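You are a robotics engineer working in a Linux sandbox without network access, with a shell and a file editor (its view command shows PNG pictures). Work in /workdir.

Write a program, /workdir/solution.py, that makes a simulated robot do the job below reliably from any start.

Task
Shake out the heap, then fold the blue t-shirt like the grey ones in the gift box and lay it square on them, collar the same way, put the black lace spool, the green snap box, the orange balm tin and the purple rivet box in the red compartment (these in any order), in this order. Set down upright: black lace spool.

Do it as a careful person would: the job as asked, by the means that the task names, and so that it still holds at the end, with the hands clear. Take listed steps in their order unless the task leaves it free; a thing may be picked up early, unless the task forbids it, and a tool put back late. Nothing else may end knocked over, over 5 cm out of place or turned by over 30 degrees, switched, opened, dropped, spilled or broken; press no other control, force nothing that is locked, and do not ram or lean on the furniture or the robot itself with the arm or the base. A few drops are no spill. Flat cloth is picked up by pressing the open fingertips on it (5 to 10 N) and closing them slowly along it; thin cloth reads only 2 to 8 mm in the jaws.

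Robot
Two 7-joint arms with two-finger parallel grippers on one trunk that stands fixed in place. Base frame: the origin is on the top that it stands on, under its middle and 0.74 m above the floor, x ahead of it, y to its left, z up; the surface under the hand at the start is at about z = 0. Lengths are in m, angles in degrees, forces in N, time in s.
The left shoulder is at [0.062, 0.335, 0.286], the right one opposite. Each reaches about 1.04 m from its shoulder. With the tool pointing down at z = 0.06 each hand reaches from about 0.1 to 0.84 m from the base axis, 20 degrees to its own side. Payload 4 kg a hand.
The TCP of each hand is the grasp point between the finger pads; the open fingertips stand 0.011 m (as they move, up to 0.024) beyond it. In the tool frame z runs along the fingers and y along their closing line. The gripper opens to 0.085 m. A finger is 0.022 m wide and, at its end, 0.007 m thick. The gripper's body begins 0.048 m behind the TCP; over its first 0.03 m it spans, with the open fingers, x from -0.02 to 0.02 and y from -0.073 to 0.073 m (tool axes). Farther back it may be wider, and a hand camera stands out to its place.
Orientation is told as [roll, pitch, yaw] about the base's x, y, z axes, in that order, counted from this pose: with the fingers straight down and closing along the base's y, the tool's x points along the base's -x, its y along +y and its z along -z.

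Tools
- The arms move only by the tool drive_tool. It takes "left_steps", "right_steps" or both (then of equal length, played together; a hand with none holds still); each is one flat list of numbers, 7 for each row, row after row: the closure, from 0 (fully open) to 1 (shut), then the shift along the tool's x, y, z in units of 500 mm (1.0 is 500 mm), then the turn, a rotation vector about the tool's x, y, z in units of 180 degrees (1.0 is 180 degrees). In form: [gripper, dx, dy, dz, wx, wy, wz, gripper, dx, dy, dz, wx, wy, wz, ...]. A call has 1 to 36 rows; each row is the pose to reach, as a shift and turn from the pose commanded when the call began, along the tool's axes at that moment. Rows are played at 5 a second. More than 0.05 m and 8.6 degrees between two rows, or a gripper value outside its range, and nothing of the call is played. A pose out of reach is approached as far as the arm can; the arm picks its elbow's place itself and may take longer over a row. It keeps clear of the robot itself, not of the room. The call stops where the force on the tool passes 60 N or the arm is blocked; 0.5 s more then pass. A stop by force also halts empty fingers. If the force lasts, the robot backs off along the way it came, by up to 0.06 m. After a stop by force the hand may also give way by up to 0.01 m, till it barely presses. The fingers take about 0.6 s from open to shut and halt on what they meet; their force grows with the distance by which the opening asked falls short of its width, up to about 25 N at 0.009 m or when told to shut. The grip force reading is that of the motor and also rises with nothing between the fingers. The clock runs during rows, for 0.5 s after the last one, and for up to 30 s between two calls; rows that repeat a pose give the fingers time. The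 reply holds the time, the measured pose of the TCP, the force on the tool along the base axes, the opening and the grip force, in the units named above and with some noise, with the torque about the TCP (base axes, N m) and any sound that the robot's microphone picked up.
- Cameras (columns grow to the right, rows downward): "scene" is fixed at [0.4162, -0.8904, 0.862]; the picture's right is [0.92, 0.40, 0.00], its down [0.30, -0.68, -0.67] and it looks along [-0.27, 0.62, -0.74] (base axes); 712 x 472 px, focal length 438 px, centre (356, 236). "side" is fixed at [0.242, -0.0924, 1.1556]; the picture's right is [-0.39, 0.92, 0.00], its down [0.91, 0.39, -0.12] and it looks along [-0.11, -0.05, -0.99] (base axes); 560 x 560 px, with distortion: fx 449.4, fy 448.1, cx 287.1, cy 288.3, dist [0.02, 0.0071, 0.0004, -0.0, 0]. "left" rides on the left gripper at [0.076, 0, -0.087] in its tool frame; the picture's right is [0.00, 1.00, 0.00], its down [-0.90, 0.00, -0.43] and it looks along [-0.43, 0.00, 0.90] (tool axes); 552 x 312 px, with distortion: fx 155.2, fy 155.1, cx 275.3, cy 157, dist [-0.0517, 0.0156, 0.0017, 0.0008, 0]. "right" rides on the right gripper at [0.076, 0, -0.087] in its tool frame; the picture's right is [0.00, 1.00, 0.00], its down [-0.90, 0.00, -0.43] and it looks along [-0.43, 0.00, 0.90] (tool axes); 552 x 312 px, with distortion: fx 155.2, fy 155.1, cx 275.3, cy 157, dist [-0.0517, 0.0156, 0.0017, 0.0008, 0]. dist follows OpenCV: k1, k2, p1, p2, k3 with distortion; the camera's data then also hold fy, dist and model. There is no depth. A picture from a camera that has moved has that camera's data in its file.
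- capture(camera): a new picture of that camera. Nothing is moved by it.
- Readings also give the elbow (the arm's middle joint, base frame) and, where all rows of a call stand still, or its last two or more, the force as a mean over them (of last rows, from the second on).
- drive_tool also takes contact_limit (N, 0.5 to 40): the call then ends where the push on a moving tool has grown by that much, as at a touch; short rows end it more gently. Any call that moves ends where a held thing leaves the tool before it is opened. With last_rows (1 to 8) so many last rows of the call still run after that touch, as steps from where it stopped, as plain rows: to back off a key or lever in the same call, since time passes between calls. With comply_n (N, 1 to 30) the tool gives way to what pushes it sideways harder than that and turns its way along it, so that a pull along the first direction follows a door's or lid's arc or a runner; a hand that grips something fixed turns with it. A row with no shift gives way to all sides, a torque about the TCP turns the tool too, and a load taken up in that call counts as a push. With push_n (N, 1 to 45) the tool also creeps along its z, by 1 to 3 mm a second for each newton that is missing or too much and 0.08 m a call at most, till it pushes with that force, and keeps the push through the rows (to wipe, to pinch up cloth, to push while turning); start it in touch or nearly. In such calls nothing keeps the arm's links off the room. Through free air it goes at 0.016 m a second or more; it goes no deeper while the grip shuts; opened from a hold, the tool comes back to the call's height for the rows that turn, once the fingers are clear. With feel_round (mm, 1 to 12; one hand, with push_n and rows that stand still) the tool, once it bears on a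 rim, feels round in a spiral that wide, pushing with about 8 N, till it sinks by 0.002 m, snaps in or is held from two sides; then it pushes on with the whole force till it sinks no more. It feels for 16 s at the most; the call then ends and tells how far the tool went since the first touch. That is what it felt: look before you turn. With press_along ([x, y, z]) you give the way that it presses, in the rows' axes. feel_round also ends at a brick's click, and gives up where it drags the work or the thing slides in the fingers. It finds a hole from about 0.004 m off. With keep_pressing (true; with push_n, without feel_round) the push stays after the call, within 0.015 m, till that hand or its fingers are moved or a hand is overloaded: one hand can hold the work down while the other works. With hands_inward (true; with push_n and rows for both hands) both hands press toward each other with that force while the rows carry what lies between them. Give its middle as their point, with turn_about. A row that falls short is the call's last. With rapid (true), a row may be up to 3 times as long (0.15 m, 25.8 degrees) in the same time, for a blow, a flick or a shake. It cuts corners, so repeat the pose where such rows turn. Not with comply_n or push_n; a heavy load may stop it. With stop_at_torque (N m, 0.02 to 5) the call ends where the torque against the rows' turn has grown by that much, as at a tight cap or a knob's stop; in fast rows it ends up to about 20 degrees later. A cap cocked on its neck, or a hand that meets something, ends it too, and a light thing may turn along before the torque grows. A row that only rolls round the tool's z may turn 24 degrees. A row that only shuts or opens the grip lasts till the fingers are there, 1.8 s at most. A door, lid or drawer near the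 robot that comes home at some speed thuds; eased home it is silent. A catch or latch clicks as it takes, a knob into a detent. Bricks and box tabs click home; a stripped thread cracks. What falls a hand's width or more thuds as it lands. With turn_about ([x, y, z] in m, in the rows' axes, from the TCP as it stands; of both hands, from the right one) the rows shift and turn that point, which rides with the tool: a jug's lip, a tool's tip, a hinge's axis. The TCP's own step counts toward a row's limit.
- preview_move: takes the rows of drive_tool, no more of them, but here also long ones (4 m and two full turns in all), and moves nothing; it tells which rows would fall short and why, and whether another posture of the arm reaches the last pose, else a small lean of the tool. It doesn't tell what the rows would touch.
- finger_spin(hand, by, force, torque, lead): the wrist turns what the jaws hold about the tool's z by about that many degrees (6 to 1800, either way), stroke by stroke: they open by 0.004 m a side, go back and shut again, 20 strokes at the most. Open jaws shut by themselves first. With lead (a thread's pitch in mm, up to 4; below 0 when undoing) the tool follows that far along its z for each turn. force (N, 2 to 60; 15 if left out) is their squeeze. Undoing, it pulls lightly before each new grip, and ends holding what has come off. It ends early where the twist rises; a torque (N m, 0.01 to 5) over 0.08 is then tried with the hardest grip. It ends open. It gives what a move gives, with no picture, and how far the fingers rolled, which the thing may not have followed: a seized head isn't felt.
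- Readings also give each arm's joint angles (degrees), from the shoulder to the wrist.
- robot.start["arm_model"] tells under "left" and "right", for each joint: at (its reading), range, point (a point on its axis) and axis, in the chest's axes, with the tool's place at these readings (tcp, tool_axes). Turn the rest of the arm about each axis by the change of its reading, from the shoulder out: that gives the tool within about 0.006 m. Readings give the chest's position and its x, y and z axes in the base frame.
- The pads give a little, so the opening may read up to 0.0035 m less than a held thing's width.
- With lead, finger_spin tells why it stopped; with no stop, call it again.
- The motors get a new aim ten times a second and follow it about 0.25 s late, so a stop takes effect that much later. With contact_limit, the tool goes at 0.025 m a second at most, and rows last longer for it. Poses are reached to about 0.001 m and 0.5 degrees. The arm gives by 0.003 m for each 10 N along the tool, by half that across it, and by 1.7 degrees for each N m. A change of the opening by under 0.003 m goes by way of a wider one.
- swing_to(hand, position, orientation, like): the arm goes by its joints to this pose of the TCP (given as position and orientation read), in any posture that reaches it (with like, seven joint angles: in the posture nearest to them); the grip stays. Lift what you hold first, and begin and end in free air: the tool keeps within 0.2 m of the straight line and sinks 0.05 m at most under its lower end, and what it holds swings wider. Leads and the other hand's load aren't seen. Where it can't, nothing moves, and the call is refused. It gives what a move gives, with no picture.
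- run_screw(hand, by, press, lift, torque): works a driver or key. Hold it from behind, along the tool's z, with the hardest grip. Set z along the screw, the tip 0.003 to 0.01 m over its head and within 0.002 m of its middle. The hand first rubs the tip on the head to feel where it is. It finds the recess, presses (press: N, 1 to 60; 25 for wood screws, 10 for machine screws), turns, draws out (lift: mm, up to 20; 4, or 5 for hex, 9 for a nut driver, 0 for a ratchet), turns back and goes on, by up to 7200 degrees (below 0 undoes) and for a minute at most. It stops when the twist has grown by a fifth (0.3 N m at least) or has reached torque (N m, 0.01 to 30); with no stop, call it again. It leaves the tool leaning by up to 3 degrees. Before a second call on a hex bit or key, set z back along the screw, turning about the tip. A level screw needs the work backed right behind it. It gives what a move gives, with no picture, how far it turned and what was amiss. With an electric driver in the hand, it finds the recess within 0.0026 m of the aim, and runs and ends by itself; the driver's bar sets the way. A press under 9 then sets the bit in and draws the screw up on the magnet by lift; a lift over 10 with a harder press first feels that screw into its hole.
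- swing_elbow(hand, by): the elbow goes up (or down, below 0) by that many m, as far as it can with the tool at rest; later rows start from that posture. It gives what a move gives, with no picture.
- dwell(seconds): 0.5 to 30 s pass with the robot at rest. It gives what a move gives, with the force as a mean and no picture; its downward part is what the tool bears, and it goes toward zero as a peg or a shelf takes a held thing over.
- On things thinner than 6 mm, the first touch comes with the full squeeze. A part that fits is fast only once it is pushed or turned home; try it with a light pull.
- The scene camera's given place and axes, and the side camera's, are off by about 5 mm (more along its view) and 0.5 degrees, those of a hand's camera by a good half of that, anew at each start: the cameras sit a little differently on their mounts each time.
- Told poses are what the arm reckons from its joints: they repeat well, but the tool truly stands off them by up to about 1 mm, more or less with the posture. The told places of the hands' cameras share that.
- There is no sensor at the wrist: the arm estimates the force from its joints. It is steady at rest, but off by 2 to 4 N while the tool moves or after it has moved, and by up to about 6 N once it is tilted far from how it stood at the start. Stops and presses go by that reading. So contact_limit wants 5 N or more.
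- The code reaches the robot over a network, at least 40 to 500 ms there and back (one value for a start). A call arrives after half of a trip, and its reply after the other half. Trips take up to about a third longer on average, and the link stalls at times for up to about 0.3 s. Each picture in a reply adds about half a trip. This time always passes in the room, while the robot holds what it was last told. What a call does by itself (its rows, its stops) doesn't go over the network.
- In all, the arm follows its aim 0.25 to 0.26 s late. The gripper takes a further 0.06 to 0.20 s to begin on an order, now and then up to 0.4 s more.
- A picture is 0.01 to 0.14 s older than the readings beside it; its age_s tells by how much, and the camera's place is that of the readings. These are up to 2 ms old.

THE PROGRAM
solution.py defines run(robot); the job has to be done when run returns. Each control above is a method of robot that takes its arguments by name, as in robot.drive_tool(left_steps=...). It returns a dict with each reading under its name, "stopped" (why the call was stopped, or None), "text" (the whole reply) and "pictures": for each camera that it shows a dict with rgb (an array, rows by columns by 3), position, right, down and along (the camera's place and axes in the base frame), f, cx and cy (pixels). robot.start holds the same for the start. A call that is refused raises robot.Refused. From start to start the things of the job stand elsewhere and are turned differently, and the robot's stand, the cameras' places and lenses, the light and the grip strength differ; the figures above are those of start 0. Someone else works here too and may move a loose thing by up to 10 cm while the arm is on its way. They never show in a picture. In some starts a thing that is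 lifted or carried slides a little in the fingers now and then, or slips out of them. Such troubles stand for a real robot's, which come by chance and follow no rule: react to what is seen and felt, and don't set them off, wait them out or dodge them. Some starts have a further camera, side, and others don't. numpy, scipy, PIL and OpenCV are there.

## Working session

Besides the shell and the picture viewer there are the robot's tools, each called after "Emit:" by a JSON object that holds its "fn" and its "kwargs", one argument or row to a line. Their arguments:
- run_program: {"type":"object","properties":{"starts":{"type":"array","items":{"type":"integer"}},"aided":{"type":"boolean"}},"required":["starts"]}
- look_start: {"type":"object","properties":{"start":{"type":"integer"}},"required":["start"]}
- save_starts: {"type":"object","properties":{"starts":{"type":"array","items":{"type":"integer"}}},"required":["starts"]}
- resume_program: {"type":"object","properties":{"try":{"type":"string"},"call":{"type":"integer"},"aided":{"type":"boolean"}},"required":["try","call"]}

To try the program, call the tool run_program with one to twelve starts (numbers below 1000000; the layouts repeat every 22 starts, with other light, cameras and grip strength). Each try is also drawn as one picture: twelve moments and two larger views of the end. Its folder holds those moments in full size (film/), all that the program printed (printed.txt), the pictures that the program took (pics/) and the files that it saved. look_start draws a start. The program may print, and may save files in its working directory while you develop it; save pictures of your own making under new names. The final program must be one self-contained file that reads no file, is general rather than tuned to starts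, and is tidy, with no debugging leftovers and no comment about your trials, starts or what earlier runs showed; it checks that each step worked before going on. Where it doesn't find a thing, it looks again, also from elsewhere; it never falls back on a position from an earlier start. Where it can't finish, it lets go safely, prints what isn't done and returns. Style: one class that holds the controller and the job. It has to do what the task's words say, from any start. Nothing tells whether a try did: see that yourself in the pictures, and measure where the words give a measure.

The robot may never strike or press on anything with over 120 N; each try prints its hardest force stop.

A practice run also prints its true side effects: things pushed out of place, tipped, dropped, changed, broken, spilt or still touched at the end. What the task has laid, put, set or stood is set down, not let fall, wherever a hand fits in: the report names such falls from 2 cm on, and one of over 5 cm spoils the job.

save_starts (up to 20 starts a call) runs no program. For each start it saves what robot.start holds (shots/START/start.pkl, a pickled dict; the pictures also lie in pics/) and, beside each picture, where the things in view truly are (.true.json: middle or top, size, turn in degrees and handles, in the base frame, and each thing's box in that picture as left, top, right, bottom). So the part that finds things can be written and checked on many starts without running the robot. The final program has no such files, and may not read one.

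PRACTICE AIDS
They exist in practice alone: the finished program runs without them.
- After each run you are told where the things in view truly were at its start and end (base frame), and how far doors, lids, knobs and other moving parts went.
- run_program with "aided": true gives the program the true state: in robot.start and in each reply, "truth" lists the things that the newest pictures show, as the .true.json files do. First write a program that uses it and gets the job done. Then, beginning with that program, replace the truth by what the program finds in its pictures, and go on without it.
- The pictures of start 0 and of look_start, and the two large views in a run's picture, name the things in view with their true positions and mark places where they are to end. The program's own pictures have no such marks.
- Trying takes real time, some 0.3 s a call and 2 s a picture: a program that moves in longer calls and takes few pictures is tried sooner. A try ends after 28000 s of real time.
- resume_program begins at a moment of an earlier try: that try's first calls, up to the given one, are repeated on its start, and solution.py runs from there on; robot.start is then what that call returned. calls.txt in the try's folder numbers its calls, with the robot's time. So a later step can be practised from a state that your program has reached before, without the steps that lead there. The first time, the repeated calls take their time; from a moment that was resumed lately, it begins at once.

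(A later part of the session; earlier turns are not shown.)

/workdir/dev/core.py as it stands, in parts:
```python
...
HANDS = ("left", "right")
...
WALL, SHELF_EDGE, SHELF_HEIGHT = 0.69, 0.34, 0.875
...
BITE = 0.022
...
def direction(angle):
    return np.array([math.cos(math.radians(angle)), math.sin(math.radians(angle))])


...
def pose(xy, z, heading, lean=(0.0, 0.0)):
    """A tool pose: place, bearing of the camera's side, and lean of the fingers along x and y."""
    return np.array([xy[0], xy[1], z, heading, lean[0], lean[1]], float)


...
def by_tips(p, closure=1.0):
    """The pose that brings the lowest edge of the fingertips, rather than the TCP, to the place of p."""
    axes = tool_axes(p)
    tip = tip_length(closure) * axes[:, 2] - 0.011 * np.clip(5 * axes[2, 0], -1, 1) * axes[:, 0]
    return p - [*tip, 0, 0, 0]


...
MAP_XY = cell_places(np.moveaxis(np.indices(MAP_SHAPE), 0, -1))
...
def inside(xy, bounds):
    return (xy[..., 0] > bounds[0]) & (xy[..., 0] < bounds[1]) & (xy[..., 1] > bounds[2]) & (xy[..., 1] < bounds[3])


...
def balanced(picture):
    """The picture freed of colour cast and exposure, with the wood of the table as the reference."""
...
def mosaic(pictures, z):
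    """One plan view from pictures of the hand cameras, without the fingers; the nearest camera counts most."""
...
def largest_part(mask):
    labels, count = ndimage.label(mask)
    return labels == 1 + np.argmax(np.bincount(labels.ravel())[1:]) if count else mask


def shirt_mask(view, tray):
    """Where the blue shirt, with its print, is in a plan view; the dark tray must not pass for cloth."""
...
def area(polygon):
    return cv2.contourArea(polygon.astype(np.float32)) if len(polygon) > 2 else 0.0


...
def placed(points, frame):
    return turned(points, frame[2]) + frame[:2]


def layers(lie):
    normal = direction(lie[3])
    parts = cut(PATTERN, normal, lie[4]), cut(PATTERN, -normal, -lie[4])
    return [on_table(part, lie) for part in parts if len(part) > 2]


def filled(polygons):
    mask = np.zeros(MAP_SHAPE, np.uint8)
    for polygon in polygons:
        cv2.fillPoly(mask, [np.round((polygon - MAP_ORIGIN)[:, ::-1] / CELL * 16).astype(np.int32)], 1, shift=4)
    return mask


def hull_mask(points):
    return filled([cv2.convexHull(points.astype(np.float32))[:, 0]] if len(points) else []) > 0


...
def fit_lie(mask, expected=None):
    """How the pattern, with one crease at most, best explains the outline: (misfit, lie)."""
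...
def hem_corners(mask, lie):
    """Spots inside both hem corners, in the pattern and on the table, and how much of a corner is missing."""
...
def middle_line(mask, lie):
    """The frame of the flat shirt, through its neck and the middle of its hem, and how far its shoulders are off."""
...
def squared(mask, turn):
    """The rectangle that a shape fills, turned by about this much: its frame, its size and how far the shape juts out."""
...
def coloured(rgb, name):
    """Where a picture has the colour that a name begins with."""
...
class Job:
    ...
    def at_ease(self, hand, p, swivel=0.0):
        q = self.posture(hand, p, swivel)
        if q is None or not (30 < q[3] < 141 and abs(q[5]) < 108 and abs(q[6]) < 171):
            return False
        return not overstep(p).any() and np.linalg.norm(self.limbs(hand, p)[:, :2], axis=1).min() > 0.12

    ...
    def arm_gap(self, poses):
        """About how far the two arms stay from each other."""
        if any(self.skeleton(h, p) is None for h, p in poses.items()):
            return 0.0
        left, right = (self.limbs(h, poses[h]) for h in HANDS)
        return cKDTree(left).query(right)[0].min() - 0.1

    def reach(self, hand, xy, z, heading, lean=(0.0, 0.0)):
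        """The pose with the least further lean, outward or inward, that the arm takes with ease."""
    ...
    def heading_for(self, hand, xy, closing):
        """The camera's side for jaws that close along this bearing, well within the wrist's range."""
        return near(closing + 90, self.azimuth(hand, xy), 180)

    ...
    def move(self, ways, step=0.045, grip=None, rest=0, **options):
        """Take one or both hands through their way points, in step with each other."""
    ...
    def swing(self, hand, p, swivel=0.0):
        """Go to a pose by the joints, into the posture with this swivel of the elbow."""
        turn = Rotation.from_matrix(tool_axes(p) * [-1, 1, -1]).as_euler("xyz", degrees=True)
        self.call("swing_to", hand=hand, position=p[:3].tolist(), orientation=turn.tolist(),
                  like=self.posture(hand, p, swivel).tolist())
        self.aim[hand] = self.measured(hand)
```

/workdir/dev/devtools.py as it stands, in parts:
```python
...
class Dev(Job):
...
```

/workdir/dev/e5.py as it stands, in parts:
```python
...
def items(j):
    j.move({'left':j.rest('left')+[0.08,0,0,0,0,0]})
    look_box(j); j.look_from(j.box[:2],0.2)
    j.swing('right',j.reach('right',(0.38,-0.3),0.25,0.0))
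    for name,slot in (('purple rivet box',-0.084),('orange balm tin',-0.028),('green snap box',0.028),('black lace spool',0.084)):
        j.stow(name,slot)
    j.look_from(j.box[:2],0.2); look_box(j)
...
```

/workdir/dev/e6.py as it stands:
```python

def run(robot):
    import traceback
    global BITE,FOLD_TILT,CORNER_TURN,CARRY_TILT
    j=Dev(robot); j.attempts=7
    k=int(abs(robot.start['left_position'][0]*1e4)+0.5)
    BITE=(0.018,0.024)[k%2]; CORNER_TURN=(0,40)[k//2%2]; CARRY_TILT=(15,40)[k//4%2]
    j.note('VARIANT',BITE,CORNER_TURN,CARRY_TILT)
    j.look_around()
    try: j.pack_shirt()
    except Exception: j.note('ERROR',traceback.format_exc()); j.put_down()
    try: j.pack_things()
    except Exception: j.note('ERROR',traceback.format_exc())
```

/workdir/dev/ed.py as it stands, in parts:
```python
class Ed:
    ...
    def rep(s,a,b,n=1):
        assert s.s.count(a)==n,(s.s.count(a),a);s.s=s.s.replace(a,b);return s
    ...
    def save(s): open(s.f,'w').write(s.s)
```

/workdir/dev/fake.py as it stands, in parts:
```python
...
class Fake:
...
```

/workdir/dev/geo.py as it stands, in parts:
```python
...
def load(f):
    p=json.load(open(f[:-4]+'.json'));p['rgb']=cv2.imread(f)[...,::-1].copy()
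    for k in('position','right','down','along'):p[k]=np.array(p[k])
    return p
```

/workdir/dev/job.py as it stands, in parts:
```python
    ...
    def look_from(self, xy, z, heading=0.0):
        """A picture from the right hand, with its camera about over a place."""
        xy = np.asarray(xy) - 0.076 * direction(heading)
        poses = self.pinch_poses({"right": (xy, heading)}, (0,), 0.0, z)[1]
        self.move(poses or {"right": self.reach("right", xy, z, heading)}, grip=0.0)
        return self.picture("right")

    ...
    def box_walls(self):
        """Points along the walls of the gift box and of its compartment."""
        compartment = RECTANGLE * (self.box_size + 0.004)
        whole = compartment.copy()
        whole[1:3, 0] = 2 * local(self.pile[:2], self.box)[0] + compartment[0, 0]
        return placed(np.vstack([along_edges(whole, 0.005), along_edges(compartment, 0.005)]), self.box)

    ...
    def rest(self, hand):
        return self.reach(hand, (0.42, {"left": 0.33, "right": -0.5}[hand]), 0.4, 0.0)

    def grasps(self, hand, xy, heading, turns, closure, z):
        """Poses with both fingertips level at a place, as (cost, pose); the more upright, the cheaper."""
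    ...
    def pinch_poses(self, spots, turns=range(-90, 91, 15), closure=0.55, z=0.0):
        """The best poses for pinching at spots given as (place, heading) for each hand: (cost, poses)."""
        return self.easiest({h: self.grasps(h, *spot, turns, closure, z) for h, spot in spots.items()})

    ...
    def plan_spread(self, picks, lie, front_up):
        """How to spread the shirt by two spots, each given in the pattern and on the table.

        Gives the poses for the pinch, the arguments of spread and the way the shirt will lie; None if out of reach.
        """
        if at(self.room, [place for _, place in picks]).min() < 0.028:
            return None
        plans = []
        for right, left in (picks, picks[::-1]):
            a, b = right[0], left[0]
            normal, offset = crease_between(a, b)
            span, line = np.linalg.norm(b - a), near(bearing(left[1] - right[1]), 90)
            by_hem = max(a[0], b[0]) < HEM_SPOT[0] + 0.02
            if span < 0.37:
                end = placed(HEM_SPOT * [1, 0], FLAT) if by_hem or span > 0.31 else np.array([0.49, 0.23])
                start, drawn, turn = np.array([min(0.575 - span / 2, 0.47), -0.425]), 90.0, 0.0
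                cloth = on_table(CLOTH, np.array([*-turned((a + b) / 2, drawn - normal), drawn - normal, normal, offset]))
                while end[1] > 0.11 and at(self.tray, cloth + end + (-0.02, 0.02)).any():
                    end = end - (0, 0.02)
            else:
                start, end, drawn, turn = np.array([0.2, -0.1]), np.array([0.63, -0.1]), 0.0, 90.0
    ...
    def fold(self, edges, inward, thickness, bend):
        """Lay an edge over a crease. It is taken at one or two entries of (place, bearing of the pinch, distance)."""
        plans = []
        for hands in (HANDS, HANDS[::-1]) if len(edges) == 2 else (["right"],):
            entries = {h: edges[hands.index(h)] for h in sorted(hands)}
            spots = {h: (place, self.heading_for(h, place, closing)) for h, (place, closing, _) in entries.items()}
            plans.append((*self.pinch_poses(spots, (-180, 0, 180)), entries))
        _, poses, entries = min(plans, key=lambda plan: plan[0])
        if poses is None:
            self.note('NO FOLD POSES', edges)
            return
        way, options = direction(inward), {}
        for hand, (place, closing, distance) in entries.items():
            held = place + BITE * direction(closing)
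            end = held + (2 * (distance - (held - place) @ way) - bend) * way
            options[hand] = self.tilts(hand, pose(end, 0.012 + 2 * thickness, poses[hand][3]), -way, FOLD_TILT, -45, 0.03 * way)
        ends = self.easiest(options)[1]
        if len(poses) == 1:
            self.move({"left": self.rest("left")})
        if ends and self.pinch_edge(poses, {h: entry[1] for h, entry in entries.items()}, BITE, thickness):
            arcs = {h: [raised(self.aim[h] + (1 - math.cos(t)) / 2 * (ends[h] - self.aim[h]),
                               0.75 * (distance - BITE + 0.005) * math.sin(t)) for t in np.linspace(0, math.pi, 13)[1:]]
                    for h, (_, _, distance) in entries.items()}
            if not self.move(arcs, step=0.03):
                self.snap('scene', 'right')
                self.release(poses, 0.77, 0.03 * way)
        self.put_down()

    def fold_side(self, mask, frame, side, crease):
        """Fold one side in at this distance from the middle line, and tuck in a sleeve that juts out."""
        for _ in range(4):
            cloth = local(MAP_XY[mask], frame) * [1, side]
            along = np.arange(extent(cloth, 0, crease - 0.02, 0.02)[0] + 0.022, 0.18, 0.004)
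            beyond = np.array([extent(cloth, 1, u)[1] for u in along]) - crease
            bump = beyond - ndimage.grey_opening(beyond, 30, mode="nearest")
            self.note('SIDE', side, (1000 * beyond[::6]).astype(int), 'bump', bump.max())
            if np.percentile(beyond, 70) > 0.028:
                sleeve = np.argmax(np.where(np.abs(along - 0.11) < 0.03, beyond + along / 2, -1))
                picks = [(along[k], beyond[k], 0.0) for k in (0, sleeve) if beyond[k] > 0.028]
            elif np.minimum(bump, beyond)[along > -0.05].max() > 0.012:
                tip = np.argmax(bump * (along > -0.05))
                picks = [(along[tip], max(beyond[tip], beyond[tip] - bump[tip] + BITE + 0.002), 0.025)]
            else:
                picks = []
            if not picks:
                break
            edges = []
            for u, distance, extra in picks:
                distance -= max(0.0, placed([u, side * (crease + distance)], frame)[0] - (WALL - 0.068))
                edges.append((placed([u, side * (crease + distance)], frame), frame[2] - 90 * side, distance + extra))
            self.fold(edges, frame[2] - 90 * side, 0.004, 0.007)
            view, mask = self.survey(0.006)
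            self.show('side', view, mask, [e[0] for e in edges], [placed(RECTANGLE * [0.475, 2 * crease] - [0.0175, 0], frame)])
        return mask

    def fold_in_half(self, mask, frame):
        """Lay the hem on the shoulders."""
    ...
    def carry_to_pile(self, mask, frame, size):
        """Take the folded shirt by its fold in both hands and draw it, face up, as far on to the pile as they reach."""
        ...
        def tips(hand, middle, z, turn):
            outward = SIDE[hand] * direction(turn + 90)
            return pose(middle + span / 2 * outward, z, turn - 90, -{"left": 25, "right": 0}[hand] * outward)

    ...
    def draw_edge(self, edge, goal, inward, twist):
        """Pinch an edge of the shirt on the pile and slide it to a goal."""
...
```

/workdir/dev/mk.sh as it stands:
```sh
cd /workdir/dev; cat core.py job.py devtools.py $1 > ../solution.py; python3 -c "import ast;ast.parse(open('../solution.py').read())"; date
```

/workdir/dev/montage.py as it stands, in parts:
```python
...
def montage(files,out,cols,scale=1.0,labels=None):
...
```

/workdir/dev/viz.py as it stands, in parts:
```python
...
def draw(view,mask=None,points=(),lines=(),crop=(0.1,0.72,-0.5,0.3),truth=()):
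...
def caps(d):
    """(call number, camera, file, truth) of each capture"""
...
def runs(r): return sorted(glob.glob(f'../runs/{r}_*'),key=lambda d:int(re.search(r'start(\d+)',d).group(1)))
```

```bash
cd /workdir/dev; cat > t6.py <<'E'
from fake import *
import os,time,pickle,traceback
from scipy import ndimage
boxes=list(pickle.load(open('boxes.pkl','rb')).values())
os.chdir('tmp');f=Fake()
def fresh(box=boxes[0]):
    j=S.Dev(f);j.now=dict(f.r);j.grip={h:0. for h in S.HANDS};j.swing('left', j.reach('left',(0.44,0.04),0.42,0.0));j.swing('right', j.reach('right',(0.35,-0.27),0.42,0.0))
    j.box=np.array(box,float);j.box_size=np.array([0.08,0.25]);j.pile=np.array([*S.placed([-0.183,0],j.box),box[2]]);j.pile_size=np.array([0.225,0.2])
    j.tray=S.inside(S.MAP_XY,(0.02,0.31,0.15,0.22));j.room=S.CELL*ndimage.distance_transform_edt(~(j.tray|S.hull_mask(j.box_walls())))
    o=j.pinch
    def pinch(p,*a):
        if V: print('  pinch',{h:v.round(2).tolist() for h,v in p.items()})
        return o(p,*a)
    j.pinch=pinch;j.show=lambda *a,**k:None;j.snap=j.show
    on=j.note
    def note(*a):
        if not str(a[0]).startswith(('#','pinched','   TEXT')): print('  ',*a)
    j.note=note
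    return j
A=lambda j:{h:v.round(2).tolist() for h,v in j.aim.items()}
rect=lambda lie,u0,u1:S.filled([S.placed(np.array([[u0,-.103],[u0,.103],[u1,.103],[u1,-.103]]),lie)])>0
V=True
what=sys.argv[1]
if 'f' in what:
  for d in ([0,0,0],[0.02,-0.02,4],[-0.02,-0.02,-4]):
    lie=S.FLAT+[*d,0,0];print(lie)
    for s in (1,-1):
        j=fresh();j.survey=lambda z:(None,rect(lie,-0.255,0.22));t=time.time();j.fold_side(S.filled(S.layers(lie))>0,lie,s,0.1);print(A(j),round(time.time()-t,1))
    for S.CORNER_TURN in (0,40):
        j=fresh();j.survey=lambda z:(None,rect(lie,-0.015,0.22));j.fold_in_half(rect(lie,-0.255,0.22),lie);print(A(j))
if 'c' in what:
  V=False
  for box in boxes[::int(sys.argv[2])]:
    lie=S.FLAT;m=rect(lie,-0.015,0.22);fr,size,jut=S.squared(m,lie[2])
    j=fresh(box);t=time.time();print(np.round(box,2),j.carry_to_pile(m,fr,size),round(time.time()-t,1))
if 'd' in what:
  for box in boxes[::int(sys.argv[2])]:
    j=fresh(box);P=lambda u,v:S.placed([u,v],j.pile);print(np.round(box,2))
    for e,g,inw in (((-0.05,0),(-0.112,0),0),((0,0.08),(0,0.1),-90),((0,-0.08),(0,-0.1),90),((0.09,0),(0.112,0),180)):
        j.move({'left':j.rest('left')});j.look_from(P(0.07,0),0.32);j.draw_edge(P(*e),P(*g),j.pile[2]+inw,0.);print('    ->',A(j)['right'])
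E
sh mk.sh e6.py; python3 t6.py f 2>&1 | cut -c1-220
```

```text
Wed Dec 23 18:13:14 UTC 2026
[  0.43  -0.16 -90.     0.     1.  ]
   SIDE 1 [ 70  69  69  69  69  69  69  69  69  69 110 126 140 156 158 124  90  53] bump 0.04800000000000004
  pinch {'left': [0.59, 0.07, 0.02, -90.0, 0.0, 0.0], 'right': [0.62, -0.26, 0.02, 90.0, 0.0, 0.0]}
   SIDE 1 [4 4 4 4 4 4 4 4 4 4 4 4 4 4 4 4 4 4] bump 0.0
{'left': [0.44, 0.07, 0.13, -90.0, 45.0, 0.0], 'right': [0.43, -0.26, 0.13, 90.0, 20.0, 0.0]} 0.6
   SIDE -1 [ 69  69  69  69  69  69  69  69  69  69 109 123 139 154 156 121  88  51] bump 0.04799999999999999
  pinch {'left': [0.27, 0.07, 0.02, -90.0, 0.0, 0.0], 'right': [0.17, -0.25, 0.02, 90.0, -0.0, -35.0]}
   SIDE -1 [1 1 1 1 1 1 1 1 1 1 1 1 1 1 1 1 1 1] bump 0.0
{'left': [0.42, 0.07, 0.13, -90.0, -45.0, 0.0], 'right': [0.5, -0.26, 0.13, 90.0, -25.0, 0.0]} 0.7
  pinch {'left': [0.35, 0.09, 0.02, -179.84, 5.0, -3.69], 'right': [0.51, 0.09, 0.02, -0.32, -10.01, -3.66]}
{'left': [0.35, -0.38, 0.14, -180.0, 0.0, -15.0], 'right': [0.51, -0.4, 0.13, 0.0, -0.0, 45.0]}
  pinch {'left': [0.34, 0.09, 0.02, -140.0, 2.38, -2.83], 'right': [0.52, 0.09, 0.02, -40.0, -2.38, -2.83]}
{'left': [0.34, -0.39, 0.14, -140.0, 0.0, -15.0], 'right': [0.5, -0.4, 0.14, -40.0, -0.0, 45.0]}
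[  0.45  -0.18 -86.     0.     1.  ]
   SIDE 1 [ 70  71  71  69  70  70  70  71  71  69  70 124 138 154 157 123  90  56] bump 0.04867820526171682
  pinch {'left': [0.6, 0.06, 0.02, -86.0, 0.0, 0.0], 'right': [0.62, -0.27, 0.02, 94.0, 0.0, 0.0]}
   SIDE 1 [4 4 3 3 4 4 4 3 3 3 4 4 4 2 3 3 4 3] bump 0.0015765892580549001
{'left': [0.45, 0.05, 0.13, -86.0, 44.89, 3.14], 'right': [0.48, -0.28, 0.13, 94.0, 29.93, 2.09]} 0.6
   SIDE -1 [ 70  71  71  71  71  70  70  70  71  71 109 124 138 154 161 125  92  56] bump 0.04778550830066744
   NO FOLD POSES [(array([0.26378474, 0.0410784 ]), np.float64(4.0), np.float64(0.07034000207210797)), (array([ 0.19617272, -0.30046997]), np.float64(4.0), np.float64(0.16161253266780215))]
   SIDE -1 [2 3 3 3 2 2 3 3 3 3 2 2 4 3 3 3 2 4] bump 0.001437076310566665
{'left': [0.44, 0.04, 0.42, 0.0, -0.0, -0.0], 'right': [0.35, -0.27, 0.42, 0.0, -0.0, -0.0]} 0.3
  pinch {'left': [0.35, 0.07, 0.02, -175.84, 5.25, -3.33], 'right': [0.51, 0.08, 0.02, 3.68, -9.73, -4.35]}
{'left': [0.38, -0.4, 0.14, -176.0, 1.4, -19.95], 'right': [0.55, -0.41, 0.13, 4.0, -3.14, 44.89]}
  pinch {'left': [0.34, 0.07, 0.02, -136.0, 2.57, -2.66], 'right': [0.52, 0.08, 0.02, -36.16, -6.22, -0.04]}
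{'left': [0.38, -0.41, 0.14, -136.0, 1.74, -24.94], 'right': [0.54, -0.41, 0.14, -36.0, -3.14, 44.89]}
[  0.41  -0.18 -94.     0.     1.  ]
   SIDE 1 [ 70  71  71  71  71  70  70  70  71  71 109 124 138 154 161 125  92  56] bump 0.04778550830066747
  pinch {'left': [0.59, 0.04, 0.02, -94.0, 0.0, 0.0], 'right': [0.62, -0.3, 0.02, 86.0, 0.0, 0.0]}
   SIDE 1 [2 3 3 3 2 2 3 3 3 3 2 2 4 3 3 3 2 4] bump 0.001437076310566665
{'left': [0.44, 0.05, 0.13, -94.0, 44.89, -3.14], 'right': [0.38, -0.28, 0.13, 86.0, 9.98, -0.7]} 0.3
   SIDE -1 [ 70  71  71  69  70  70  70  71  71  69  70 124 138 154 161 123  90  56] bump 0.050533820414748326
  pinch {'left': [0.26, 0.06, 0.02, -94.0, 0.0, 0.0], 'right': [0.15, -0.26, 0.02, 86.0, -2.44, -34.91]}
   SIDE -1 [2 3 3 1 2 2 2 3 3 3 2 2 2 2 3 3 3 2] bump 0.0015209699819348499
{'left': [0.41, 0.05, 0.13, -94.0, -44.89, 3.14], 'right': [0.48, -0.28, 0.13, 86.0, -29.93, 2.09]} 0.4
  pinch {'left': [0.35, 0.08, 0.02, -183.84, 4.73, -4.03], 'right': [0.5, 0.07, 0.02, -4.32, -10.24, -2.95]}
{'left': [0.31, -0.39, 0.14, -184.0, -1.05, -14.96], 'right': [0.48, -0.42, 0.13, -4.0, 3.14, 44.89]}
  pinch {'left': [0.34, 0.08, 0.02, -144.0, 2.17, -2.99], 'right': [0.52, 0.07, 0.02, -44.0, -2.57, -2.66]}
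{'left': [0.31, -0.4, 0.14, -144.0, -1.05, -14.96], 'right': [0.47, -0.42, 0.14, -44.0, 3.14, 44.89]}
```

```bash
cd /workdir/dev; python3 t6.py c 3 2>&1 | cut -c1-260
```

```text
   CARRY end 0.04000000000000001 [[25.0, -5.0], [26.0, -23.0], [26.0, -23.0], [31.0, -18.0], [29.0, -19.0], [29.0, -21.0], [29.0, -24.0], [26.0, -30.0], [17.0, -32.0], [2.0, -25.0], [-16.0, -31.0], [-30.0, -35.0]]
WARN t=3.4 {'gap'} {'left': [0.35, -0.15, 0.13, 1.72, 25.07, -7.24], 'right': [0.51, -0.15, 0.13, -0.0, -0.0, -7.74]}
WARN t=4.6 {'gap'} {'left': [0.35, -0.15, 0.06, 1.72, 25.07, -7.24], 'right': [0.51, -0.15, 0.06, -0.0, -0.0, -7.74]}
WARN t=5.8 {'gap'} {'left': [0.35, -0.15, 0.04, 1.72, 25.07, -7.24], 'right': [0.51, -0.15, 0.04, -0.0, -0.0, -7.74]}
WARN t=8.2 {'gap'} {'left': [0.35, -0.17, 0.04, 1.72, 25.07, -7.24], 'right': [0.51, -0.17, 0.04, 0.0, -0.0, -7.74]}
[ 0.27 -0.53 14.  ] True 5.1
   CARRY end 0.0 [[25.0, -5.0], [26.0, -23.0], [26.0, -23.0], [20.0, -18.0], [29.0, -19.0], [28.0, -24.0], [23.0, -31.0], [12.0, -47.0], [15.0, -37.0], [6.0, -36.0], [-16.0, -24.0], [-25.0, -24.0]]
WARN t=30.6 {'gap'} {'left': [0.35, -0.15, 0.13, 1.72, 25.07, -7.24], 'right': [0.51, -0.15, 0.13, -0.0, -0.0, -7.74]}
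WARN t=31.8 {'gap'} {'left': [0.35, -0.15, 0.06, 1.72, 25.07, -7.24], 'right': [0.51, -0.15, 0.06, -0.0, -0.0, -7.74]}
WARN t=33.0 {'gap'} {'left': [0.35, -0.15, 0.04, 1.72, 25.07, -7.24], 'right': [0.51, -0.15, 0.04, -0.0, -0.0, -7.74]}
WARN t=35.4 {'gap'} {'left': [0.35, -0.17, 0.04, 1.72, 25.07, -7.24], 'right': [0.51, -0.17, 0.04, 0.0, -0.0, -7.74]}
[ 0.3  -0.55 -4.  ] True 7.6
   CARRY end -0.05 [[25.0, -5.0], [26.0, -23.0], [26.0, -23.0], [20.0, -19.0], [28.0, -21.0], [26.0, -26.0], [18.0, -44.0], [-1.0, -57.0], [8.0, -39.0], [-0.0, -36.0], [-17.0, -32.0], [-34.0, -29.0]]
WARN t=58.0 {'gap'} {'left': [0.35, -0.15, 0.13, 1.72, 25.07, -7.24], 'right': [0.51, -0.15, 0.13, -0.0, -0.0, -7.74]}
WARN t=59.2 {'gap'} {'left': [0.35, -0.15, 0.06, 1.72, 25.07, -7.24], 'right': [0.51, -0.15, 0.06, -0.0, -0.0, -7.74]}
WARN t=60.4 {'gap'} {'left': [0.35, -0.15, 0.04, 1.72, 25.07, -7.24], 'right': [0.51, -0.15, 0.04, -0.0, -0.0, -7.74]}
WARN t=62.8 {'gap'} {'left': [0.35, -0.17, 0.04, 1.72, 25.07, -7.24], 'right': [0.51, -0.17, 0.04, 0.0, -0.0, -7.74]}
[  0.31  -0.61 -14.  ] True 4.2
   CARRY end -0.019999999999999997 [[25.0, -5.0], [26.0, -23.0], [26.0, -23.0], [19.0, -26.0], [29.0, -20.0], [25.0, -24.0], [25.0, -27.0], [20.0, -32.0], [12.0, -33.0], [-1.0, -36.0], [-17.0, -30.0], [-31.0, -34.0]]
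WARN t=86.8 {'gap'} {'left': [0.35, -0.15, 0.13, 1.72, 25.07, -7.24], 'right': [0.51, -0.15, 0.13, -0.0, -0.0, -7.74]}
WARN t=88.0 {'gap'} {'left': [0.35, -0.15, 0.06, 1.72, 25.07, -7.24], 'right': [0.51, -0.15, 0.06, -0.0, -0.0, -7.74]}
WARN t=89.2 {'gap'} {'left': [0.35, -0.15, 0.04, 1.72, 25.07, -7.24], 'right': [0.51, -0.15, 0.04, -0.0, -0.0, -7.74]}
WARN t=91.6 {'gap'} {'left': [0.35, -0.17, 0.04, 1.72, 25.07, -7.24], 'right': [0.51, -0.17, 0.04, 0.0, -0.0, -7.74]}
[ 0.31 -0.54 12.  ] True 3.8
   CARRY end -0.019999999999999997 [[25.0, -5.0], [26.0, -23.0], [26.0, -23.0], [31.0, -19.0], [29.0, -20.0], [28.0, -21.0], [25.0, -27.0], [24.0, -31.0], [16.0, -33.0], [-1.0, -36.0], [-13.0, -29.0], [-31.0, -34.0]]
WARN t=114.2 {'gap'} {'left': [0.35, -0.15, 0.13, 1.72, 25.07, -7.24], 'right': [0.51, -0.15, 0.13, -0.0, -0.0, -7.74]}
WARN t=115.4 {'gap'} {'left': [0.35, -0.15, 0.06, 1.72, 25.07, -7.24], 'right': [0.51, -0.15, 0.06, -0.0, -0.0, -7.74]}
WARN t=116.6 {'gap'} {'left': [0.35, -0.15, 0.04, 1.72, 25.07, -7.24], 'right': [0.51, -0.15, 0.04, -0.0, -0.0, -7.74]}
WARN t=119.0 {'gap'} {'left': [0.35, -0.17, 0.04, 1.72, 25.07, -7.24], 'right': [0.51, -0.17, 0.04, 0.0, -0.0, -7.74]}
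[ 0.32 -0.54 12.  ] True 4.1
   CARRY end -0.07 [[25.0, -5.0], [26.0, -23.0], [26.0, -23.0], [20.0, -18.0], [26.0, -23.0], [24.0, -26.0], [23.0, -41.0], [11.0, -47.0], [11.0, -47.0], [-4.0, -35.0], [-25.0, -34.0], [-38.0, -34.0]]
WARN t=141.6 {'gap'} {'left': [0.35, -0.15, 0.13, 1.72, 25.07, -7.24], 'right': [0.51, -0.15, 0.13, -0.0, -0.0, -7.74]}
WARN t=142.8 {'gap'} {'left': [0.35, -0.15, 0.06, 1.72, 25.07, -7.24], 'right': [0.51, -0.15, 0.06, -0.0, -0.0, -7.74]}
WARN t=144.0 {'gap'} {'left': [0.35, -0.15, 0.04, 1.72, 25.07, -7.24], 'right': [0.51, -0.15, 0.04, -0.0, -0.0, -7.74]}
WARN t=146.4 {'gap'} {'left': [0.35, -0.17, 0.04, 1.72, 25.07, -7.24], 'right': [0.51, -0.17, 0.04, 0.0, -0.0, -7.74]}
[ 0.32 -0.61 -6.  ] True 2.6
   CARRY end 0.020000000000000018 [[25.0, -5.0], [26.0, -23.0], [26.0, -23.0], [21.0, -17.0], [20.0, -16.0], [27.0, -23.0], [26.0, -28.0], [20.0, -34.0], [16.0, -34.0], [-2.0, -25.0], [-21.0, -28.0], [-35.0, -30.0]]
WARN t=170.2 {'gap'} {'left': [0.35, -0.15, 0.13, 1.72, 25.07, -7.24], 'right': [0.51, -0.15, 0.13, -0.0, -0.0, -7.74]}
WARN t=171.4 {'gap'} {'left': [0.35, -0.15, 0.06, 1.72, 25.07, -7.24], 'right': [0.51, -0.15, 0.06, -0.0, -0.0, -7.74]}
WARN t=172.6 {'gap'} {'left': [0.35, -0.15, 0.04, 1.72, 25.07, -7.24], 'right': [0.51, -0.15, 0.04, -0.0, -0.0, -7.74]}
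WARN t=175.0 {'gap'} {'left': [0.35, -0.17, 0.04, 1.72, 25.07, -7.24], 'right': [0.51, -0.17, 0.04, 0.0, -0.0, -7.74]}
[ 0.28 -0.54  5.  ] True 6.2
   CARRY end 0.0 [[25.0, -5.0], [26.0, -23.0], [26.0, -23.0], [31.0, -20.0], [28.0, -21.0], [27.0, -24.0], [28.0, -38.0], [19.0, -45.0], [11.0, -34.0], [-2.0, -35.0], [-19.0, -37.0], [-32.0, -40.0]]
WARN t=197.4 {'gap'} {'left': [0.35, -0.15, 0.13, 1.72, 25.07, -7.24], 'right': [0.51, -0.15, 0.13, -0.0, -0.0, -7.74]}
WARN t=198.6 {'gap'} {'left': [0.35, -0.15, 0.06, 1.72, 25.07, -7.24], 'right': [0.51, -0.15, 0.06, -0.0, -0.0, -7.74]}
WARN t=199.8 {'gap'} {'left': [0.35, -0.15, 0.04, 1.72, 25.07, -7.24], 'right': [0.51, -0.15, 0.04, -0.0, -0.0, -7.74]}
WARN t=202.2 {'gap'} {'left': [0.35, -0.17, 0.04, 1.72, 25.07, -7.24], 'right': [0.51, -0.17, 0.04, 0.0, -0.0, -7.74]}
[ 0.28 -0.58  4.  ] True 3.9
```

```bash
cd /workdir/dev; cat ed.py; python3 t6.py d 5 2>&1 | cut -c1-200; cat > t19.py <<'E'
from fake import *
import os
os.chdir('tmp');f=Fake();j=S.Job(f)
for l,r in ((25,0),(30,0),(25,5),(25,10),(30,10),(20,15),(15,20)):
  for span in (0.14,0.155):
    P={'left':S.by_tips(S.pose((0.43-span/2,-0.15),0.004,0,(l,-7)),.55),'right':S.by_tips(S.pose((0.43+span/2,-0.15),0.004,0,(-r,-7)),.55)}
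    print(l,r,span,round(j.arm_gap(P),3),[j.at_ease(h,p) for h,p in P.items()])
E
python3 t19.py
```

```text
class Ed:
    def __init__(s,f): s.f=f;s.s=open(f).read()
    def rep(s,a,b,n=1):
        assert s.s.count(a)==n,(s.s.count(a),a);s.s=s.s.replace(a,b);return s
    def cut(s,a,b,new=''):
        assert s.s.count(a)==1,(s.s.count(a),a);i=s.s.index(a);j=s.s.index(b,i) if b else len(s.s);s.s=s.s[:i]+new+s.s[j:];return s
    def save(s): open(s.f,'w').write(s.s)
[ 0.27 -0.53 14.  ]
  pinch {'right': [0.05, -0.59, 0.06, -76.0, 6.01, 1.5]}
    -> [-0.03, -0.61, 0.17, -76.0, 33.96, 8.47]
  pinch {'right': [0.07, -0.51, 0.07, -164.05, 35.33, 3.24]}
    -> [0.05, -0.47, 0.16, -147.36, 61.39, -8.5]
  pinch {'right': [0.11, -0.65, 0.06, -166.0, -1.5, 6.01]}
    -> [0.12, -0.69, 0.17, -166.0, -8.47, 33.96]
  pinch {'right': [0.18, -0.56, 0.06, -76.0, -6.01, -1.5]}
    -> [0.22, -0.55, 0.17, -76.0, -33.96, -8.47]
[ 0.29 -0.59 -5.  ]
  pinch {'right': [0.07, -0.57, 0.06, -94.73, 6.59, 4.45]}
    -> [-0.02, -0.56, 0.17, -93.42, 35.24, 2.26]
  pinch {'right': [0.12, -0.5, 0.07, -6.37, -25.46, -3.59]}
    -> [0.13, -0.46, 0.17, -19.88, -49.55, -22.94]
  pinch {'right': [0.11, -0.65, 0.06, -5.0, 0.54, 6.17]}
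    -> [0.1, -0.69, 0.17, -5.0, 3.05, 34.87]
  pinch {'right': [0.19, -0.58, 0.06, -95.0, -6.17, 0.54]}
    -> [0.24, -0.59, 0.17, -95.0, -34.87, 3.05]
[ 0.31 -0.55 14.  ]
  pinch {'right': [0.09, -0.6, 0.06, -76.0, 6.01, 1.5]}
    -> [0.01, -0.62, 0.17, -76.0, 33.96, 8.47]
  pinch {'right': [0.12, -0.52, 0.07, 12.05, -32.71, -13.72]}
    -> [0.12, -0.48, 0.16, -4.64, -50.21, -36.32]
  pinch {'right': [0.15, -0.66, 0.06, 14.0, -1.5, 6.01]}
    -> [0.16, -0.71, 0.17, 14.0, -8.47, 33.96]
  pinch {'right': [0.22, -0.57, 0.06, -76.0, -6.01, -1.5]}
    -> [0.26, -0.56, 0.17, -76.0, -33.96, -8.47]
[ 0.32 -0.61 -6.  ]
  pinch {'right': [0.1, -0.59, 0.06, -96.0, 6.16, -0.65]}
    -> [0.01, -0.58, 0.17, -96.0, 34.81, -3.66]
  pinch {'right': [0.14, -0.52, 0.07, -7.09, -20.55, -3.81]}
    -> [0.15, -0.48, 0.17, -14.21, -33.96, -23.69]
  pinch {'right': [0.13, -0.66, 0.06, -6.0, 0.65, 6.16]}
    -> [0.13, -0.71, 0.17, -6.0, 3.66, 34.81]
  pinch {'right': [0.22, -0.6, 0.06, -96.0, -6.16, 0.65]}
    -> [0.26, -0.6, 0.17, -96.0, -34.81, 3.66]
[  0.31  -0.6  -14.  ]
  pinch {'right': [0.09, -0.54, 0.07, -103.46, 8.37, 8.24]}
    -> [0.01, -0.53, 0.17, -100.84, 36.17, 1.95]
  pinch {'right': [0.15, -0.49, 0.07, -15.09, -20.88, -0.92]}
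    -> [0.16, -0.45, 0.17, -23.66, -38.49, -22.95]
  pinch {'right': [0.12, -0.63, 0.06, -14.0, 1.5, 6.01]}
    -> [0.11, -0.67, 0.17, -14.0, 8.47, 33.96]
  pinch {'right': [0.21, -0.58, 0.06, -104.0, -6.01, 1.5]}
    -> [0.26, -0.59, 0.17, -104.0, -33.96, 8.47]
25 0 0.14 0.004 [np.True_, np.True_]
25 0 0.155 0.019 [np.True_, np.True_]
30 0 0.14 0.015 [np.True_, np.True_]
30 0 0.155 0.03 [np.True_, np.True_]
25 5 0.14 0.011 [np.True_, np.True_]
25 5 0.155 0.026 [np.True_, np.True_]
25 10 0.14 0.019 [np.True_, np.True_]
25 10 0.155 0.034 [np.True_, np.True_]
30 10 0.14 0.031 [np.True_, np.True_]
30 10 0.155 0.046 [np.True_, np.True_]
20 15 0.14 0.02 [np.True_, np.True_]
20 15 0.155 0.034 [np.True_, np.True_]
15 20 0.14 0.021 [np.True_, np.True_]
15 20 0.155 0.036 [np.True_, np.True_]
```

```bash
cd /workdir/dev; cat > p3.py <<'E'
from ed import Ed
e=Ed('job.py')
e.rep('''        plans = []
        for hands in (HANDS, HANDS[::-1]) if len(edges) == 2 else (["right"],):
            entries = {h: edges[hands.index(h)] for h in sorted(hands)}
            spots = {h: (place, self.heading_for(h, place, closing)) for h, (place, closing, _) in entries.items()}
            plans.append((*self.pinch_poses(spots, (-180, 0, 180)), entries))
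''','''        way, plans, turns = direction(inward), [], (-180, 0, 180)
        for hands in (HANDS, HANDS[::-1]) if len(edges) == 2 else (["right"],):
            entries, spots = {}, {}
            for hand in sorted(hands):
                place, closing, distance = edges[hands.index(hand)]
                heading = self.heading_for(hand, place, closing)
                while distance > BITE and not self.grasps(hand, place, heading, turns, 0.55, 0.0):
                    place, distance = place + 0.005 * way, distance - 0.005
                entries[hand], spots[hand] = (place, closing, distance), (place, heading)
            cost, poses = self.pinch_poses(spots, turns)
            plans.append((cost - 1000 * sum(entry[2] for entry in entries.values()), poses, entries))
''')
e.rep("        way, options = direction(inward), {}\n","        options = {}\n")
e.rep('''            edges = []
            for u, distance, extra in picks:
                distance -= max(0.0, placed([u, side * (crease + distance)], frame)[0] - (WALL - 0.068))
                edges.append((placed([u, side * (crease + distance)], frame), frame[2] - 90 * side, distance + extra))
''','''            edges = [(placed([u, side * (crease + distance)], frame), frame[2] - 90 * side, distance + extra)
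                     for u, distance, extra in picks]
''')
e.rep('{"left": 25, "right": 0}','{"left": 25, "right": 12}')
e.save()
E
python3 p3.py; sh mk.sh e6.py; python3 t6.py f 2>&1 | grep -v SIDE | cut -c1-200 | head -22; python3 t6.py c 4 2>&1 | cut -c1-200
cat > t20.py <<'E'
from viz import *
from scipy import ndimage
ims=[]
for d in runs('007'):
    c=caps(d);pairs=[(a,b) for a,b in zip(c,c[1:]) if a[1]=='left' and b[1]=='right' and b[0]==a[0]+1]
    V=lambda p,z:C.mosaic([C.balanced({**load(x[2]),'opening':0.04}) for x in p],z)
    view=V(pairs[0],0.008)
    slate=C.coloured(view,'slate')&C.inside(C.MAP_XY,C.TABLE)
    tray=C.MAP_XY[C.largest_part(ndimage.binary_opening(slate,iterations=2))]
    T=ndimage.binary_dilation(C.hull_mask(tray),iterations=3)
    print(d[-7:],tray.min(0).round(3),tray.max(0).round(3),end=' ')
    ims.append(cv2.resize(draw(view,T|C.shirt_mask(view,T),crop=(-0.05,0.72,-0.5,0.35)),None,fx=.42,fy=.42))
    fl=glob.glob(d+'/v*_flat.jpg')
    if fl:
        n=int(fl[0].split('/v')[-1][:3]);p=[p for p in pairs if p[1][0]==n][0];view=V(p,0.004);m=C.shirt_mask(view,T);mis,lie=C.fit_lie(m,C.FLAT)
        fr,off=C.middle_line(m,lie);print(round(mis,3),lie.round(3),fr[:3].round(3),round(off,4),round(C.hem_corners(m,lie)[1],3),round(m.sum()*C.CELL**2/C.area(C.PATTERN),2),end='')
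    print()
cv2.imwrite('m1.png',montage(ims,4))
E
python3 t20.py
```

```text
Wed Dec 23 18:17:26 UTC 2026
[  0.43  -0.16 -90.     0.     1.  ]
  pinch {'left': [0.59, 0.07, 0.02, -90.0, 0.0, 0.0], 'right': [0.62, -0.26, 0.02, 90.0, 0.0, 0.0]}
{'left': [0.44, 0.07, 0.13, -90.0, 45.0, 0.0], 'right': [0.43, -0.26, 0.13, 90.0, 20.0, 0.0]} 0.9
  pinch {'left': [0.27, 0.07, 0.02, -90.0, 0.0, 0.0], 'right': [0.17, -0.25, 0.02, 90.0, -0.0, -35.0]}
{'left': [0.42, 0.07, 0.13, -90.0, -45.0, 0.0], 'right': [0.5, -0.26, 0.13, 90.0, -25.0, 0.0]} 0.7
  pinch {'left': [0.35, 0.09, 0.02, -179.84, 5.0, -3.69], 'right': [0.51, 0.09, 0.02, -0.32, -10.01, -3.66]}
{'left': [0.35, -0.38, 0.14, -180.0, 0.0, -15.0], 'right': [0.51, -0.4, 0.13, 0.0, -0.0, 45.0]}
  pinch {'left': [0.34, 0.09, 0.02, -140.0, 2.38, -2.83], 'right': [0.52, 0.09, 0.02, -40.0, -2.38, -2.83]}
{'left': [0.34, -0.39, 0.14, -140.0, 0.0, -15.0], 'right': [0.5, -0.4, 0.14, -40.0, -0.0, 45.0]}
[  0.45  -0.18 -86.     0.     1.  ]
  pinch {'left': [0.6, 0.06, 0.02, -86.0, 0.0, 0.0], 'right': [0.62, -0.27, 0.02, 94.0, 1.4, -19.95]}
{'left': [0.45, 0.05, 0.13, -86.0, 44.89, 3.14], 'right': [0.48, -0.28, 0.13, 94.0, 29.93, 2.09]} 0.9
  pinch {'left': [0.27, 0.04, 0.02, 94.0, 0.0, 0.0], 'right': [0.24, -0.29, 0.02, 94.0, 2.44, -34.91]}
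{'left': [0.42, 0.05, 0.13, 94.0, -39.9, -2.79], 'right': [0.49, -0.28, 0.13, 94.0, -24.94, -1.74]} 0.8
  pinch {'left': [0.35, 0.07, 0.02, -175.84, 5.25, -3.33], 'right': [0.51, 0.08, 0.02, 3.68, -9.73, -4.35]}
{'left': [0.38, -0.4, 0.14, -176.0, 1.4, -19.95], 'right': [0.55, -0.41, 0.13, 4.0, -3.14, 44.89]}
  pinch {'left': [0.34, 0.07, 0.02, -136.0, 2.57, -2.66], 'right': [0.52, 0.08, 0.02, -36.16, -6.22, -0.04]}
{'left': [0.38, -0.41, 0.14, -136.0, 1.74, -24.94], 'right': [0.54, -0.41, 0.14, -36.0, -3.14, 44.89]}
[  0.41  -0.18 -94.     0.     1.  ]
  pinch {'left': [0.59, 0.04, 0.02, -94.0, 0.0, 0.0], 'right': [0.62, -0.3, 0.03, 86.0, 1.74, 24.94]}
{'left': [0.44, 0.05, 0.13, -94.0, 44.89, -3.14], 'right': [0.38, -0.28, 0.13, 86.0, 9.98, -0.7]} 0.7
  pinch {'left': [0.26, 0.06, 0.02, -94.0, 0.0, 0.0], 'right': [0.15, -0.26, 0.02, 86.0, -2.44, -34.91]}
   CARRY end 0.04000000000000001 [[25.0, -5.0], [25.0, -19.0], [26.0, -23.0], [21.0, -21.0], [18.0, -18.0], [29.0, -21.0], [29.0, -24.0], [26.0, -30.0], [17.0, -32.0], [2.0, -25.0], [-16.0, -31.0], [-
[ 0.27 -0.53 14.  ] True 4.9
   CARRY end -0.019999999999999997 [[25.0, -5.0], [25.0, -19.0], [26.0, -23.0], [20.0, -22.0], [17.0, -20.0], [26.0, -24.0], [28.0, -38.0], [18.0, -45.0], [15.0, -35.0], [-3.0, -35.0], [-16.0, -37.0],
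[ 0.31 -0.58  3.  ] True 3.5
   CARRY end 0.0 [[25.0, -5.0], [25.0, -19.0], [26.0, -23.0], [20.0, -18.0], [16.0, -21.0], [28.0, -24.0], [22.0, -31.0], [11.0, -47.0], [14.0, -37.0], [1.0, -35.0], [-21.0, -34.0], [-34.0, -34.0]]
[ 0.28 -0.57 -6.  ] True 5.8
   CARRY end -0.019999999999999997 [[25.0, -5.0], [25.0, -19.0], [26.0, -23.0], [20.0, -21.0], [18.0, -19.0], [28.0, -21.0], [29.0, -25.0], [24.0, -31.0], [16.0, -33.0], [-1.0, -36.0], [-17.0, -30.0],
[ 0.32 -0.54 12.  ] True 2.6
   CARRY end -0.019999999999999997 [[25.0, -5.0], [25.0, -19.0], [26.0, -23.0], [20.0, -22.0], [17.0, -19.0], [27.0, -23.0], [29.0, -37.0], [20.0, -44.0], [12.0, -34.0], [-1.0, -35.0], [-18.0, -38.0],
[ 0.31 -0.58  6.  ] True 2.2
   CARRY end -0.05 [[25.0, -5.0], [25.0, -19.0], [26.0, -23.0], [20.0, -19.0], [28.0, -21.0], [26.0, -26.0], [18.0, -44.0], [-1.0, -57.0], [8.0, -39.0], [-0.0, -36.0], [-21.0, -31.0], [-38.0, -29.0]]
[  0.31  -0.6  -14.  ] True 2.2
_start0 [0.054 0.14 ] [0.308 0.226] 0.097 [  0.428  -0.122 -90.326  -7.437   1.034] [  0.428  -0.116 -90.372] 0.0029 0.011 0.98
_start1 [0.06  0.136] [0.31  0.224] 0.095 [  0.432  -0.13  -89.753  -6.709   1.002] [  0.431  -0.134 -89.599] 0.0037 0.017 0.98
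_start2 [0.066 0.144] [0.308 0.228] 
_start3 [0.068 0.15 ] [0.308 0.232] 0.102 [  0.44   -0.137 -88.487  -0.168   1.006] [  0.444  -0.132 -85.131] 0.004 0.014 0.95
_start4 [0.06 0.14] [0.306 0.226] 
_start5 [0.074 0.138] [0.31  0.218] 0.085 [  0.436  -0.136 -89.454   1.729   1.006] [  0.437  -0.133 -88.59 ] 0.0023 0.019 0.98
_start6 [0.056 0.148] [0.306 0.23 ] 
_start7 [0.074 0.144] [0.312 0.226] 
start11 [0.052 0.142] [0.31  0.224] 0.117 [  0.442  -0.132 -88.761  -9.474   1.001] [  0.439  -0.131 -88.002] 0.0029 0.01 1.0
start12 [0.056 0.142] [0.308 0.224] 
start14 [0.058 0.138] [0.312 0.226] 0.125 [  0.433  -0.126 -88.191 -11.534   1.011] [  0.433  -0.132 -87.563] 0.0038 0.009 0.96
start17 [0.058 0.146] [0.31 0.23] Traceback (most recent call last):
  File "/workdir/dev/t20.py", line 18, in <module>
    cv2.imwrite('m1.png',montage(ims,4))
                         ~~~~~~~^^^^^^^
TypeError: montage() missing 1 required positional argument: 'cols'
```

```bash
cd /workdir/dev; cat montage.py | head -8; sed -i "s/cv2.imwrite('m1.png',montage(ims,4))/montage(ims,'m1.png',4)/; s/^    if fl:/    if False:/" t20.py; python3 t20.py >/dev/null
```

```text
import sys,cv2,numpy as np
def montage(files,out,cols,scale=1.0,labels=None):
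    ims=[]
    for i,f in enumerate(files):
        im=cv2.imread(f) if isinstance(f,str) else f
        if im is None: continue
        if scale!=1: im=cv2.resize(im,None,fx=scale,fy=scale,interpolation=cv2.INTER_AREA if scale<1 else cv2.INTER_CUBIC)
        im=im.copy()
```

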